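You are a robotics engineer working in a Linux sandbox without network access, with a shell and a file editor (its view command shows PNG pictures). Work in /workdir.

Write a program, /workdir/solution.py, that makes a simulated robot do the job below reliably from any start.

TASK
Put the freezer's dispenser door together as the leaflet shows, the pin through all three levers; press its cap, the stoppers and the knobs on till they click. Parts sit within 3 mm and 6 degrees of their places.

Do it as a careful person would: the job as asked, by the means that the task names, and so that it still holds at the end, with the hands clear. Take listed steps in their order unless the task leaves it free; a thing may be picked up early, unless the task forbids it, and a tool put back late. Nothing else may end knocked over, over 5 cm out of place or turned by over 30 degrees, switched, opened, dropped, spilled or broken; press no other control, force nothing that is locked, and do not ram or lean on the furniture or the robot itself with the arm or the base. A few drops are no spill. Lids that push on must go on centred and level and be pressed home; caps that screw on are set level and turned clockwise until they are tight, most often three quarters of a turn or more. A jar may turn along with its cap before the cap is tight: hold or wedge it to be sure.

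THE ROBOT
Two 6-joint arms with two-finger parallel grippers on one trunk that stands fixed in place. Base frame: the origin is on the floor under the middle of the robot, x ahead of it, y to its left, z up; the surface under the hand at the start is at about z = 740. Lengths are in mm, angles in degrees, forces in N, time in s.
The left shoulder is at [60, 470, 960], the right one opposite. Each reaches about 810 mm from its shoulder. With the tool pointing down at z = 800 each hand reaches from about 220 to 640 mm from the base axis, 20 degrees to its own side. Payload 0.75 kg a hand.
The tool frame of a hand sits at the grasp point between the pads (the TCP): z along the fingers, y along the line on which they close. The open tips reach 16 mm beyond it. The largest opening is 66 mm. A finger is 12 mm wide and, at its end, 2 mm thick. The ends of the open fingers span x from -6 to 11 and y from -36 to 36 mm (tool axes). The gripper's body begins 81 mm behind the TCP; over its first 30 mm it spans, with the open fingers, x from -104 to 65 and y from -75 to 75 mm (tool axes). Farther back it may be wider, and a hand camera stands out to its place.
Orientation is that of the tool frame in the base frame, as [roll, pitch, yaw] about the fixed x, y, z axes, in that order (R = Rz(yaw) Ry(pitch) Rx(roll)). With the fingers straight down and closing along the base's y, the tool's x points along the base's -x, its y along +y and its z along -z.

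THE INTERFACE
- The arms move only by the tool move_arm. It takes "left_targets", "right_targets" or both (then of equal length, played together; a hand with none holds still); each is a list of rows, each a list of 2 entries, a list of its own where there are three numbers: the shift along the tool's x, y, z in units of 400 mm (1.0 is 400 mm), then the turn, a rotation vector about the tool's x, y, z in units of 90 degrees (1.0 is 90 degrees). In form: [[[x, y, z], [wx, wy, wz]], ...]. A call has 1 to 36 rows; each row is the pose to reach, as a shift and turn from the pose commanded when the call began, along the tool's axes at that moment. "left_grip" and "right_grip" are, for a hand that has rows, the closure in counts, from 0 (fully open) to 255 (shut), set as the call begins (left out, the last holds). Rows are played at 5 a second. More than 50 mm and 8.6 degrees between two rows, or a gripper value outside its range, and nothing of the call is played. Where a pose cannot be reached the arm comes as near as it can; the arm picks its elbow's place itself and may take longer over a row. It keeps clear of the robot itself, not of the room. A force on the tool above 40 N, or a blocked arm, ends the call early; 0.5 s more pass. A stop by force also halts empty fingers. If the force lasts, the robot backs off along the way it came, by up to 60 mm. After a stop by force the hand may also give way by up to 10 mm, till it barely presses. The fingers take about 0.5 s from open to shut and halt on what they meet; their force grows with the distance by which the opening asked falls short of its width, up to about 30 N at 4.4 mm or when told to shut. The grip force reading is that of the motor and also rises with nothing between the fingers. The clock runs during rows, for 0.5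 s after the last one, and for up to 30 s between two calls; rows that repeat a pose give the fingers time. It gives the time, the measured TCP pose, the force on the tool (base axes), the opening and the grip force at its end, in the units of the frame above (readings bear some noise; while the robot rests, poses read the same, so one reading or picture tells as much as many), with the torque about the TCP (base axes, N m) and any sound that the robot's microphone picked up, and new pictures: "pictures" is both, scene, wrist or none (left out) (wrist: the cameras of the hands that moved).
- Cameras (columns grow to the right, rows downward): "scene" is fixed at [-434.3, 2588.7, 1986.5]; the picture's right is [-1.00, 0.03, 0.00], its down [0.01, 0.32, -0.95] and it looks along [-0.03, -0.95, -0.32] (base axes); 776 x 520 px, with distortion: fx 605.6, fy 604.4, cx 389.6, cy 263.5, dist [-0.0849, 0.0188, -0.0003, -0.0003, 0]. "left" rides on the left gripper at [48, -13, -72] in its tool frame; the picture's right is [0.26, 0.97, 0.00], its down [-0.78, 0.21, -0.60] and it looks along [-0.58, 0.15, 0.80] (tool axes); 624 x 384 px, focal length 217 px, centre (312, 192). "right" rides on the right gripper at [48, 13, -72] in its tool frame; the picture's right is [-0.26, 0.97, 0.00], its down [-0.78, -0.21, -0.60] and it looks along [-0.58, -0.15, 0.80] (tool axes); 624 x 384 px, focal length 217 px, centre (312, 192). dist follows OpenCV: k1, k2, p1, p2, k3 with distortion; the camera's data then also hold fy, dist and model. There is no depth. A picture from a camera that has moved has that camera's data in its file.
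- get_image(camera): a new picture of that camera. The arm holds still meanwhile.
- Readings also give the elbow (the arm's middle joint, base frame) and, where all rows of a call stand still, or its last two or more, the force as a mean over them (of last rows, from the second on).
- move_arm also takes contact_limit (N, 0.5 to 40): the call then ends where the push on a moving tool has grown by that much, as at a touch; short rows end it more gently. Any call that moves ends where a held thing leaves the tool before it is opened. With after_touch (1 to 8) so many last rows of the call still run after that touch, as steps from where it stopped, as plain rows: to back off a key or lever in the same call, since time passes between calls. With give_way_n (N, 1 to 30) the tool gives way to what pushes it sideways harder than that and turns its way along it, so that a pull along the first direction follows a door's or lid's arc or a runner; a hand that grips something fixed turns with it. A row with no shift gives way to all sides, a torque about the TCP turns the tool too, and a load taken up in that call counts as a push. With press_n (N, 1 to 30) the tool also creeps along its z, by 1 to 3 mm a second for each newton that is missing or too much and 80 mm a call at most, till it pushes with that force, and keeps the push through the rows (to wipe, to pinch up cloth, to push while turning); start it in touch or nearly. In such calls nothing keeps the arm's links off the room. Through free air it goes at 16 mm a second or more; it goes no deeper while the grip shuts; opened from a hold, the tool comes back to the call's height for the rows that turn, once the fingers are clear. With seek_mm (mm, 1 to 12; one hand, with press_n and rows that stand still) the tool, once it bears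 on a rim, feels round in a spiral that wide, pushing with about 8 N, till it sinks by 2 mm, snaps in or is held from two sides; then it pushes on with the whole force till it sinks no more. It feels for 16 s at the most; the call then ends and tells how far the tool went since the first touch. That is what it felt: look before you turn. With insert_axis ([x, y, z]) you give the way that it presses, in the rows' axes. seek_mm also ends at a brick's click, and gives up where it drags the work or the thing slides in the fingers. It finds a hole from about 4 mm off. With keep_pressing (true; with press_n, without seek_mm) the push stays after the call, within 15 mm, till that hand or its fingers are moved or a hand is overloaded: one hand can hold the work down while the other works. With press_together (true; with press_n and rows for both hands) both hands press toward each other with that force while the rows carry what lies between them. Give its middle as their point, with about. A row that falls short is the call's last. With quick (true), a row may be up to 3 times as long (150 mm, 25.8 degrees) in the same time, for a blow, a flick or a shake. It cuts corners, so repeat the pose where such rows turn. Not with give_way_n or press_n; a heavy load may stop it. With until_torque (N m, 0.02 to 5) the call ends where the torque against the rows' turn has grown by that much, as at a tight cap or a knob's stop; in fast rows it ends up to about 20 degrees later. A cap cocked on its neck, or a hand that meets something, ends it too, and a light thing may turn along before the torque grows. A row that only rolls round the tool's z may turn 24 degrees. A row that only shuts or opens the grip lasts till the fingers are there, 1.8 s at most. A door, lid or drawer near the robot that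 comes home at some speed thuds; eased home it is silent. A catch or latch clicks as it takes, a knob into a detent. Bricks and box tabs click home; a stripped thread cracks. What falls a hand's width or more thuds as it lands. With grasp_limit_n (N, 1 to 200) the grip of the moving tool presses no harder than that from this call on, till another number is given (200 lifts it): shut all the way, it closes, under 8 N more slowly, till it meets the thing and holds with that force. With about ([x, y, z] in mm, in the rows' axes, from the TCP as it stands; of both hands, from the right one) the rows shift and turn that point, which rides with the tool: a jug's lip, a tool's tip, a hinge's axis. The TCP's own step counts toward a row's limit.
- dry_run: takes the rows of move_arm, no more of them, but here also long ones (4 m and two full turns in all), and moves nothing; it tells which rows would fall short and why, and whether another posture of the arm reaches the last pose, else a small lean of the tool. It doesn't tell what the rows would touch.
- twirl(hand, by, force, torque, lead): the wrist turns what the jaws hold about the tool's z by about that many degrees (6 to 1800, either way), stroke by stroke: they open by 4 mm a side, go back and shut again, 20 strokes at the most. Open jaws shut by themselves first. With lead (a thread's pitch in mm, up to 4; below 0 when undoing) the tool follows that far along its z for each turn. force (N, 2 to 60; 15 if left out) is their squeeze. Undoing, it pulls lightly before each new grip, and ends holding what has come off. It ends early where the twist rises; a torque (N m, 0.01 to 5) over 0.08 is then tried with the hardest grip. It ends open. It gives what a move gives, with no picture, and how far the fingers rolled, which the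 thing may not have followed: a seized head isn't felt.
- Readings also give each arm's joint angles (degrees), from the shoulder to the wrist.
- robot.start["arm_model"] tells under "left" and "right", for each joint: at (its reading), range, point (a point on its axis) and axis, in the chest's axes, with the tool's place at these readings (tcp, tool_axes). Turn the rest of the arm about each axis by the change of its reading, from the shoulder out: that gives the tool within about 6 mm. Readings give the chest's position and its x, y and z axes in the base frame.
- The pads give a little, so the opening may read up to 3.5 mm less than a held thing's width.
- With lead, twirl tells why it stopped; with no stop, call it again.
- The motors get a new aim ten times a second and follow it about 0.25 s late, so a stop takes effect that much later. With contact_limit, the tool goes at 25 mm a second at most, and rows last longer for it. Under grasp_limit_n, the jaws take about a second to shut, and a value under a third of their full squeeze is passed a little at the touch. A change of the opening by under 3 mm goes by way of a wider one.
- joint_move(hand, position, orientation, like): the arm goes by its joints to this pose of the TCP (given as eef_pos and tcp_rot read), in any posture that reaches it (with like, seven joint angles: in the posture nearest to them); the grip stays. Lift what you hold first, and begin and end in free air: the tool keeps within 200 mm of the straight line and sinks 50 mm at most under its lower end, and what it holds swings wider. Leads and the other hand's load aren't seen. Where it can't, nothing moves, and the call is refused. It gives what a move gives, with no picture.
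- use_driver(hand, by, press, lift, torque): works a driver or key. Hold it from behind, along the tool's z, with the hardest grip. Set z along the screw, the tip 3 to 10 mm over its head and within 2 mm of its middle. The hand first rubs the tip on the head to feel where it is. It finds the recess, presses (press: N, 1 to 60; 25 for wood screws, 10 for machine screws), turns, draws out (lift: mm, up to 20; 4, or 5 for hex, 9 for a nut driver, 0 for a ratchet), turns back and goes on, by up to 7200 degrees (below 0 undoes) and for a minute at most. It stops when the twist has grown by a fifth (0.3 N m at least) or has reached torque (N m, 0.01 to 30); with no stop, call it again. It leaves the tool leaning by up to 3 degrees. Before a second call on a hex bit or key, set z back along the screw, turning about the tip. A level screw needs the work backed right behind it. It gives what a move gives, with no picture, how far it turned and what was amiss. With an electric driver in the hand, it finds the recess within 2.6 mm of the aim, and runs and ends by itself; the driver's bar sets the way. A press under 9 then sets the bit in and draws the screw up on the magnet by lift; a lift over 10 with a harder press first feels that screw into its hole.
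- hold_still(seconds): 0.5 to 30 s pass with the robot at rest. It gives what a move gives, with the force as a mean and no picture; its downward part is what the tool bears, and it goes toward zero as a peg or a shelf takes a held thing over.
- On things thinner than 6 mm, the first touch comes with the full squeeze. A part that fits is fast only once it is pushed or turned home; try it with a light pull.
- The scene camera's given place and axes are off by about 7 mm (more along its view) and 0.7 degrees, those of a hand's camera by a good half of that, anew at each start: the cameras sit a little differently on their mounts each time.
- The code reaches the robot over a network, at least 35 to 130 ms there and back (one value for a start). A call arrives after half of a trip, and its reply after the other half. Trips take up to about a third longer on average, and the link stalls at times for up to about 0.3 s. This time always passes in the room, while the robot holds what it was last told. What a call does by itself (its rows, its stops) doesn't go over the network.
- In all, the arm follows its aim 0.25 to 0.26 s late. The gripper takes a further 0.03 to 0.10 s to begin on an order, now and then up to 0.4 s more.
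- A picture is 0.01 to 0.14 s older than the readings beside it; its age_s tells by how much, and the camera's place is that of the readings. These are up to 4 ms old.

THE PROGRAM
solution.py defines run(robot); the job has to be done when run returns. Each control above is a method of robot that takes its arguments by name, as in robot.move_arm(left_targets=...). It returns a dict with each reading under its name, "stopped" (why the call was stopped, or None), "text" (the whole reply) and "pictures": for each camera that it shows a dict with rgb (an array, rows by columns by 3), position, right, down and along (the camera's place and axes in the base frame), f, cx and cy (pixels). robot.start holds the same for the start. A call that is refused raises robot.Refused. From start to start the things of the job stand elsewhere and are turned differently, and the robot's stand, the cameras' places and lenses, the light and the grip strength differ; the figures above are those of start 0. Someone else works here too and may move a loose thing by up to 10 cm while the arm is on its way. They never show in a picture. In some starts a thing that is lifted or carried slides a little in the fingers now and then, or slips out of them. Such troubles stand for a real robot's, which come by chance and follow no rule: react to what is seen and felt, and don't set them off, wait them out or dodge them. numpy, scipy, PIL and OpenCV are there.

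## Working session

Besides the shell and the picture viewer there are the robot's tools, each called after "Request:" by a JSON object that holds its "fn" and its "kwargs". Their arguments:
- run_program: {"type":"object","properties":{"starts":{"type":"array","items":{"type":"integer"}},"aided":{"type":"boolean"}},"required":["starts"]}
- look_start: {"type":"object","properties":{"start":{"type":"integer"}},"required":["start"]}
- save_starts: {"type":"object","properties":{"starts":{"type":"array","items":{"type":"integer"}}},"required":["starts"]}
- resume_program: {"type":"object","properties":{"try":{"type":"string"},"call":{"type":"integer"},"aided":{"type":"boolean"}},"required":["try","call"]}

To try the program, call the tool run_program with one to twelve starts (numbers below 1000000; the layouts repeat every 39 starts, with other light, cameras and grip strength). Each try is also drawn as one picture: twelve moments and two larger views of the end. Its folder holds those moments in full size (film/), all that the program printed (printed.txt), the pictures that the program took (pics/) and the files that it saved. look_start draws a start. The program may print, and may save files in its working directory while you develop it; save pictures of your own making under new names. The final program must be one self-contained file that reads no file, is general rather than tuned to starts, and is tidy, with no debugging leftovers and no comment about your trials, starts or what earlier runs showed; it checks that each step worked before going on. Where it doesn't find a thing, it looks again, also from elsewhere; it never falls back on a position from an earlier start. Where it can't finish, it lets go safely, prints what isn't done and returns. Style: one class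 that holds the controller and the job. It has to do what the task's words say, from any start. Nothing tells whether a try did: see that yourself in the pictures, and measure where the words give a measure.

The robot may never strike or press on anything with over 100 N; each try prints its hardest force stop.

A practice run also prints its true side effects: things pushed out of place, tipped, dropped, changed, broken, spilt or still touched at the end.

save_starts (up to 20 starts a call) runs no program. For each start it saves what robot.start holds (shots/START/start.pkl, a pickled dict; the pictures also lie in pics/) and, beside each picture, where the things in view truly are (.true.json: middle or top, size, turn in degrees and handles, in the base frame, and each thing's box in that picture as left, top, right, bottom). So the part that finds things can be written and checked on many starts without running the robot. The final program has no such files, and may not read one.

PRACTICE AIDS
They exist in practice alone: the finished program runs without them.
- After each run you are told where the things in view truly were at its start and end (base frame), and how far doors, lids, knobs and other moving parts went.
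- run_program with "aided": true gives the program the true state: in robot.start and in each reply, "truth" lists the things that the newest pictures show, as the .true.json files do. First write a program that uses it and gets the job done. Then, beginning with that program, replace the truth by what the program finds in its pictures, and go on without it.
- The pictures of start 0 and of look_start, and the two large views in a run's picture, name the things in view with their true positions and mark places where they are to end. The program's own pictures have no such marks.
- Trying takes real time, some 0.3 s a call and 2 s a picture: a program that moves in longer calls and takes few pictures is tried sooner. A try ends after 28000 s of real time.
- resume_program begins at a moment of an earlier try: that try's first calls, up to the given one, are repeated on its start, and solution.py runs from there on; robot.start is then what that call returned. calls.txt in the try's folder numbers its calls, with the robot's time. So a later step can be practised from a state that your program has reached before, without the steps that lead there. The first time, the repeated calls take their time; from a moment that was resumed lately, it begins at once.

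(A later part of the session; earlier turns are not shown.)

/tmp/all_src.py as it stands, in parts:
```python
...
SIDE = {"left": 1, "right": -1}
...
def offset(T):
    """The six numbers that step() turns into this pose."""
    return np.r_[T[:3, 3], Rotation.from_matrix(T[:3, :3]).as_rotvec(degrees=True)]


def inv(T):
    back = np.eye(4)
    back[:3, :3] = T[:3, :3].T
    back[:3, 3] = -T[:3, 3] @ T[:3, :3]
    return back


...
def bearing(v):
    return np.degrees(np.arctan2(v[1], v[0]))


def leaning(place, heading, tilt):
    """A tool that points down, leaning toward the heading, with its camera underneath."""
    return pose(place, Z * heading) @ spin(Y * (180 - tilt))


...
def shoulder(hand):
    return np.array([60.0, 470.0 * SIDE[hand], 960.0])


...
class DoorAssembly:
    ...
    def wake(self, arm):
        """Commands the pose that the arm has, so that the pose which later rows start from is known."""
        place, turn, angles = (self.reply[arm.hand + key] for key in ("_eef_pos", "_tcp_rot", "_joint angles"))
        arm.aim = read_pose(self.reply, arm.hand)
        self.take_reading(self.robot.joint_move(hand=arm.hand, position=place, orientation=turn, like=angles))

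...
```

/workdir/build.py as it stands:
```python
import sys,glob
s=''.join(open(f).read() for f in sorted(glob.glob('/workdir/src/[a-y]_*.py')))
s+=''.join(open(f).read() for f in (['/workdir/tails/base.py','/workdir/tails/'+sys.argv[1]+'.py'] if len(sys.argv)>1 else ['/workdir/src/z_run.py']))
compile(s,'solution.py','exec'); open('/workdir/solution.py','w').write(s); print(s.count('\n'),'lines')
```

View /workdir/m.png

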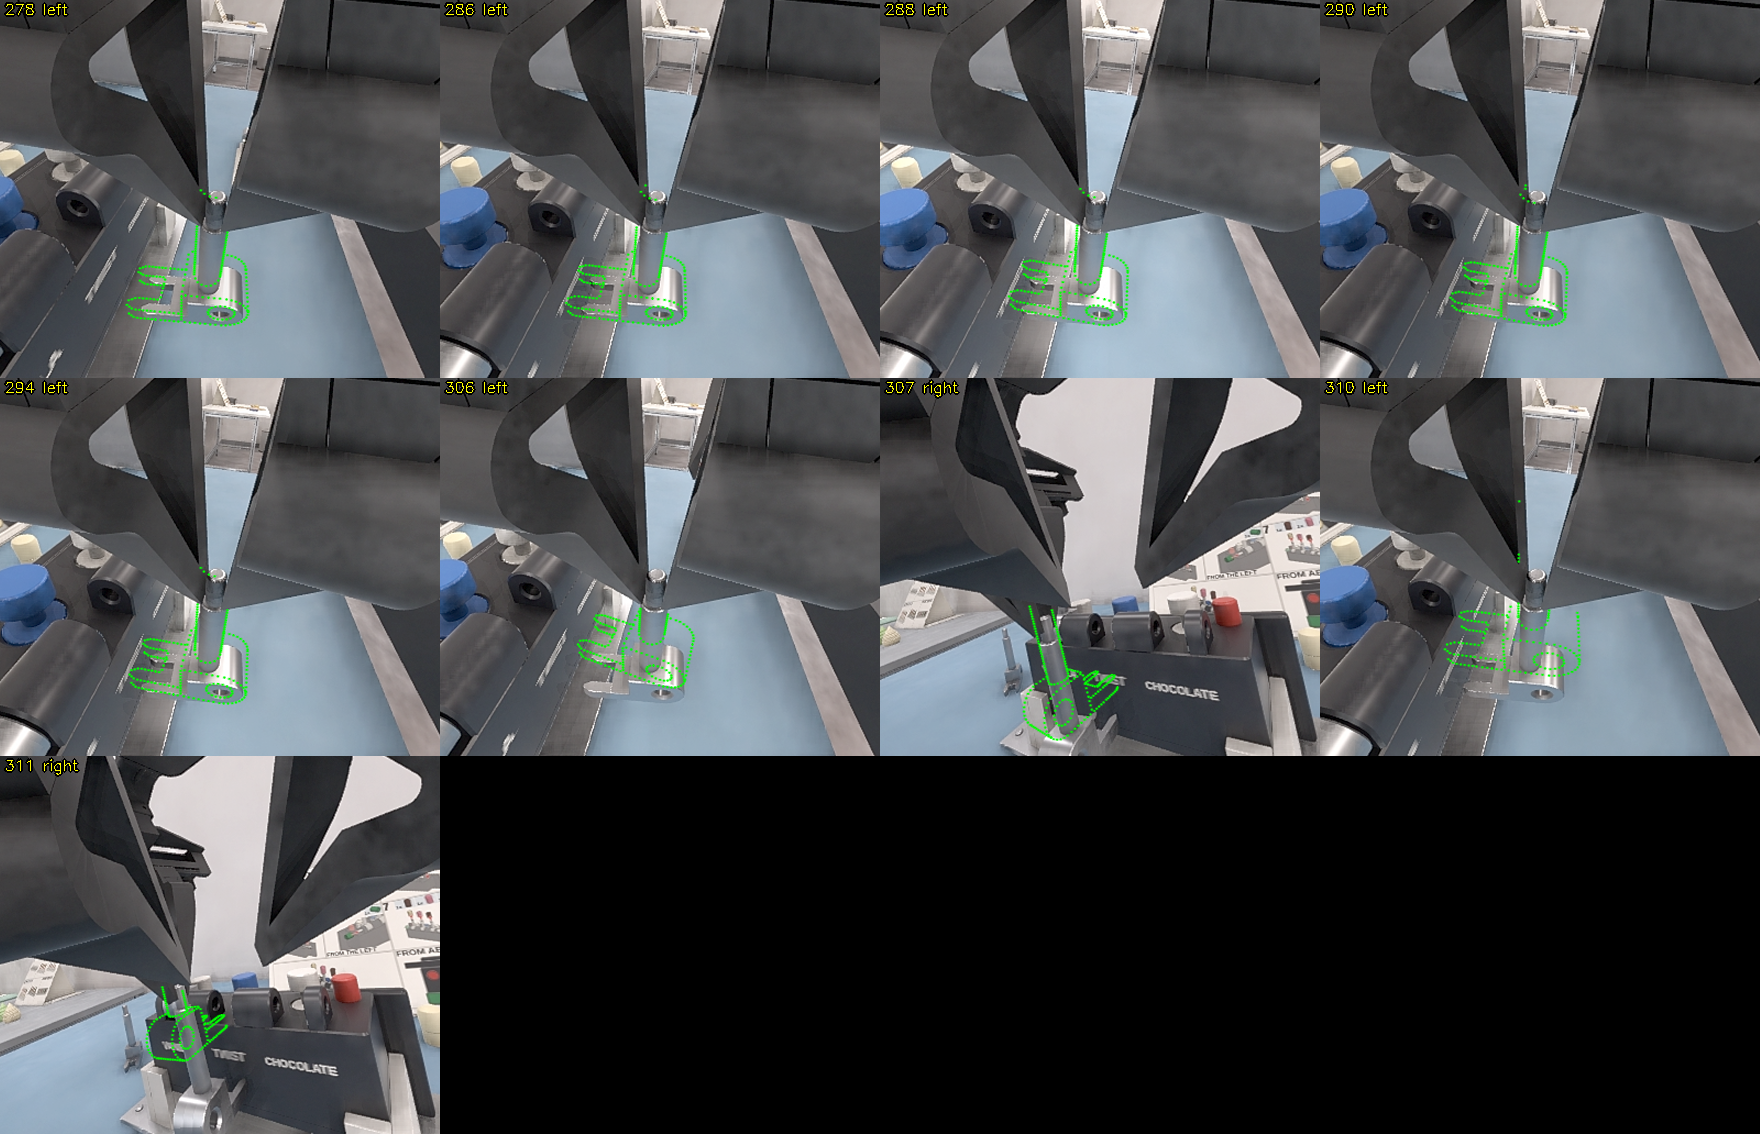

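```bash
cd /workdir
grep -h "reach" runs/019_start75/texts.txt | head -3; cat > tails/probe.py <<'EOF'
import re
def main(j):
    for arm in j.arms: j.wake(arm)
    out=[]
    for arm in j.arms:
        for z in (760, 850, 980):
            for y in (-150, -50, 50, 150, 300):
                for head, tilt in ((None, 20), (0, 0)):
                    y2 = y * SIDE[arm.hand]; Ts = []
                    for x in range(330, 90, -10):
                        h = bearing(np.array([x, y2, 0]) - shoulder(arm.hand)) if head is None else head
                        Ts.append(leaning((x, y2, z), h, tilt))
                    rows = [(offset(inv(arm.aim) @ T).reshape(2, 3) / [[400], [90]]).tolist() for T in Ts]
                    try: t = j.robot.r.dry_run(**{arm.hand + '_targets': rows})['text']
                    except Exception as e: t = 'EXC ' + str(e)
                    out.append((arm.hand, z, y2, head, tilt, Ts, t))
    pickle.dump(out, open('probe.pkl', 'wb')); print(out[4][-1][:700])
EOF
python build.py probe
```

```text
[466] TEXT left hand out of reach, approached as far as the arm can: row 4 (row 4: the arm would meet the robot's body; short by 10.0 mm and 0.0 degrees)
[467] TEXT left hand out of reach, approached as far as the arm can: row 1 (row 1: the arm would meet the robot's body; short by 3.0 mm and 1.0 degrees)
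[468] TEXT left hand out of reach, approached as far as the arm can: row 1 (row 1: the arm would meet the robot's body; short by 13.0 mm and 2.0 degrees)
1704 lines
```

Request:
{"fn": "run_program", "kwargs": {"starts": [75], "aided": true}}

```text
start 75: the program ran to its end; ended at 4 s after 62 calls; force stops 0; side effects: none; picture: runs/020_start75/film.png
truly, at the start (base frame, mm): draw valve middle [287.0, 43.0, 784.0], turned 110.0 degrees; draw lever middle [510.0, 249.0, 785.0], turned -121.0 degrees; twist valve middle [381.0, 282.0, 784.0], turned 50.0 degrees; draw lever middle [373.0, 359.0, 785.0], turned 16.0 degrees; draw valve middle [493.0, 185.0, 784.0], turned 69.0 degrees; draw lever middle [560.0, 110.0, 785.0], turned -137.0 degrees; pivot pin middle [295.0, -276.0, 762.0], turned 0.0 degrees; lever knob middle [548.0, -102.0, 761.0], turned 150.0 degrees; lever knob middle [352.0, -252.0, 761.0], turned -103.0 degrees; lever knob middle [522.0, -210.0, 761.0], turned -4.0 degrees; prime stopper middle [522.0, -356.0, 764.0], turned 150.0 degrees; prime stopper middle [237.0, -336.0, 764.0], turned -163.0 degrees; dispenser door middle [419.0, -50.0, 809.0], turned -90.0 degrees
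truly, at the end (base frame, mm): draw valve middle [287.0, 43.0, 784.0], turned 110.0 degrees; draw lever middle [510.0, 249.0, 785.0], turned -121.0 degrees; twist valve middle [381.0, 282.0, 784.0], turned 50.0 degrees; draw lever middle [373.0, 359.0, 785.0], turned 16.0 degrees; draw valve middle [493.0, 185.0, 784.0], turned 69.0 degrees; draw lever middle [560.0, 110.0, 785.0], turned -137.0 degrees; pivot pin middle [295.0, -276.0, 762.0], turned 0.0 degrees; lever knob middle [548.0, -102.0, 761.0], turned 150.0 degrees; lever knob middle [352.0, -252.0, 761.0], turned -103.0 degrees; lever knob middle [522.0, -210.0, 761.0], turned -4.0 degrees; prime stopper middle [522.0, -356.0, 764.0], turned 150.0 degrees; prime stopper middle [237.0, -336.0, 764.0], turned -163.0 degrees; dispenser door middle [419.0, -50.0, 809.0], turned -90.0 degrees
left hand would fall short: row 8, 9, 10, 11, 12, 13, 14, 15, 16, 17, 18, 19, 20, 21, 22, 23, 24 (row 8: the arm would meet the robot's body; short by 4.0 mm and 0.0 degrees; no clear posture reaches the last pose from here)
calls 2 pics 0 cpu 0
```

```bash
cd /workdir && ls -la . src tails && wc -l src/*.py tails/*.py
```

```text
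.:
total 243712
drwxr-xr-x 11 agent agent      4096 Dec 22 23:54 .
drwxr-xr-x 22 root  root       4096 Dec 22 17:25 ..
drwxr-xr-x  2 agent agent      4096 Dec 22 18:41 __pycache__
-rw-r--r--  1 agent agent     86036 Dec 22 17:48 allp.pkl
-rw-r--r--  1 agent agent       762 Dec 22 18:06 ba0.pkl
-rw-r--r--  1 agent agent      2366 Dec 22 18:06 ba0.py
-rw-r--r--  1 agent agent       352 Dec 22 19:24 build.py
-rw-r--r--  1 agent agent     75509 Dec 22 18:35 cal.pkl
-rw-r--r--  1 agent agent     75543 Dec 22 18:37 cal2.pkl
-rw-r--r--  1 agent agent      1900 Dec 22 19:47 cov.py
-rw-r--r--  1 agent agent       627 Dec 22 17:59 crop.py
-rw-r--r--  1 agent agent      2040 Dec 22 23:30 cs.py
-rw-r--r--  1 agent agent      4181 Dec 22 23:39 dev.py
-rw-r--r--  1 agent agent      4468 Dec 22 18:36 df.py
-rw-r--r--  1 agent agent      3530 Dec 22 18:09 doorfit.pkl
-rw-r--r--  1 agent agent      3134 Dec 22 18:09 doorfit.py
-rw-r--r--  1 agent agent       935 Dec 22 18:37 dp.pkl
-rw-r--r--  1 agent agent       247 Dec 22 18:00 dump.py
-rw-r--r--  1 agent agent       231 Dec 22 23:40 ed.py
-rw-r--r--  1 agent agent       299 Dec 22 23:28 ev.py
-rw-r--r--  1 agent agent      3376 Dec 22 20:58 fake.py
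-rw-r--r--  1 agent agent      1289 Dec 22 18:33 ff.py
-rw-r--r--  1 agent agent      4051 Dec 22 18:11 fingerfit.py
-rw-r--r--  1 agent agent       343 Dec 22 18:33 fp.pkl
-rw-r--r--  1 agent agent      1240 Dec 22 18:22 fr.py
-rw-r--r--  1 agent agent      3631 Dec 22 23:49 ft.py
-rw-r--r--  1 agent agent       547 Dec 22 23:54 fv.py
-rw-r--r--  1 agent agent      1042 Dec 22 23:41 hf.py
-rw-r--r--  1 agent agent 241545974 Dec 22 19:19 hg.pkl
-rw-r--r--  1 agent agent       388 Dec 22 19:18 hg.py
-rw-r--r--  1 agent agent      1442 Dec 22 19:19 hg2.py
-rw-r--r--  1 agent agent      1060 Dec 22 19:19 hg3.py
-rw-r--r--  1 agent agent       736 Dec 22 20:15 hold.py
-rw-r--r--  1 agent agent       851 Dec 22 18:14 kin0.py
-rw-r--r--  1 agent agent      1415 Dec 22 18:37 kin1.py
-rw-r--r--  1 agent agent      1101 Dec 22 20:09 lag.py
-rw-r--r--  1 agent agent     32515 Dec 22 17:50 lay.png
-rw-r--r--  1 agent agent      1140 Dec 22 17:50 lay.py
-rw-r--r--  1 agent agent      1560 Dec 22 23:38 lb.py
-rw-r--r--  1 agent agent      3256 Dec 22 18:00 lib.py
-rw-r--r--  1 agent agent   2144544 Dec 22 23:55 m.png
-rw-r--r--  1 agent agent    489430 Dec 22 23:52 m0.png
-rw-r--r--  1 agent agent    600341 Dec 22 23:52 m1.png
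-rw-r--r--  1 agent agent   4122227 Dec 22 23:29 m2.png
-rw-r--r--  1 agent agent      2831 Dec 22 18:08 mask_left.png
-rw-r--r--  1 agent agent      2906 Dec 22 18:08 mask_right.png
-rw-r--r--  1 agent agent       524 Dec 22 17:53 mont.py
-rw-r--r--  1 agent agent       458 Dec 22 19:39 mv.py
-rw-r--r--  1 agent agent      1713 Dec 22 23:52 p0.txt
-rw-r--r--  1 agent agent      2180 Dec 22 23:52 p1.txt
-rw-r--r--  1 agent agent      4454 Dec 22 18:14 partfit.py
drwxr-xr-x  2 agent agent      4096 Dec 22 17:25 pics
-rw-r--r--  1 agent agent      3674 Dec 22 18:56 plan0.py
-rw-r--r--  1 agent agent      1815 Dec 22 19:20 plan1.py
-rw-r--r--  1 agent agent       954 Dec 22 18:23 plot.py
-rw-r--r--  1 agent agent      1402 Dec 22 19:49 pt.py
drwxr-xr-x 37 agent agent      4096 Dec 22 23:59 runs
drwxr-xr-x 42 agent agent      4096 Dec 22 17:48 shots
-rw-r--r--  1 agent agent     91368 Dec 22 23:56 solution.py
drwxr-xr-x  2 agent agent      4096 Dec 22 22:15 src
drwxr-xr-x  2 agent agent      4096 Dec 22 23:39 src_bak1
drwxr-xr-x  3 agent agent      4096 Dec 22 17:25 start0
-rw-r--r--  1 agent agent       436 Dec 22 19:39 sv.py
-rw-r--r--  1 agent agent       801 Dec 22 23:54 t.py
-rw-r--r--  1 agent agent      1137 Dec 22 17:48 tab.py
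drwxr-xr-x  2 agent agent      4096 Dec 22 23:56 tails
-rw-r--r--  1 agent agent       546 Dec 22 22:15 tb.py
drwxr-xr-x  2 agent agent      4096 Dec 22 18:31 v
-rw-r--r--  1 agent agent     10681 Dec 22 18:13 vis.py
-rw-r--r--  1 agent agent       647 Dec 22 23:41 zc.py

src:
total 104
drwxr-xr-x  2 agent agent  4096 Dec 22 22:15 .
drwxr-xr-x 11 agent agent  4096 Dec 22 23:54 ..
-rw-r--r--  1 agent agent  5669 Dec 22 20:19 a_geo.py
-rw-r--r--  1 agent agent  5986 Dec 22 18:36 b_shape.py
-rw-r--r--  1 agent agent 13166 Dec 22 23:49 c_parts.py
-rw-r--r--  1 agent agent 13611 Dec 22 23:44 d_see.py
-rw-r--r--  1 agent agent 15787 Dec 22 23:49 e_move.py
-rw-r--r--  1 agent agent  7690 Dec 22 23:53 f_find.py
-rw-r--r--  1 agent agent  7661 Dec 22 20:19 g_plan.py
-rw-r--r--  1 agent agent 10987 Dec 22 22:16 h_skill.py
-rw-r--r--  1 agent agent  3048 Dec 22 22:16 i_job.py

tails:
total 36
drwxr-xr-x  2 agent agent 4096 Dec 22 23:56 .
drwxr-xr-x 11 agent agent 4096 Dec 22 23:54 ..
-rw-r--r--  1 agent agent 6863 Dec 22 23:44 base.py
-rw-r--r--  1 agent agent  900 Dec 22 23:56 probe.py
-rw-r--r--  1 agent agent  651 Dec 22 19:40 survey.py
-rw-r--r--  1 agent agent  161 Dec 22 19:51 t1.py
-rw-r--r--  1 agent agent  445 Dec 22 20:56 t2.py
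-rw-r--r--  1 agent agent  351 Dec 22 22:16 t3.py
  160 src/a_geo.py
  114 src/b_shape.py
  227 src/c_parts.py
  260 src/d_see.py
  281 src/e_move.py
  125 src/f_find.py
  132 src/g_plan.py
  216 src/h_skill.py
   69 src/i_job.py
  103 tails/base.py
   17 tails/probe.py
   11 tails/survey.py
    5 tails/t1.py
    9 tails/t2.py
    7 tails/t3.py
 1736 total
```

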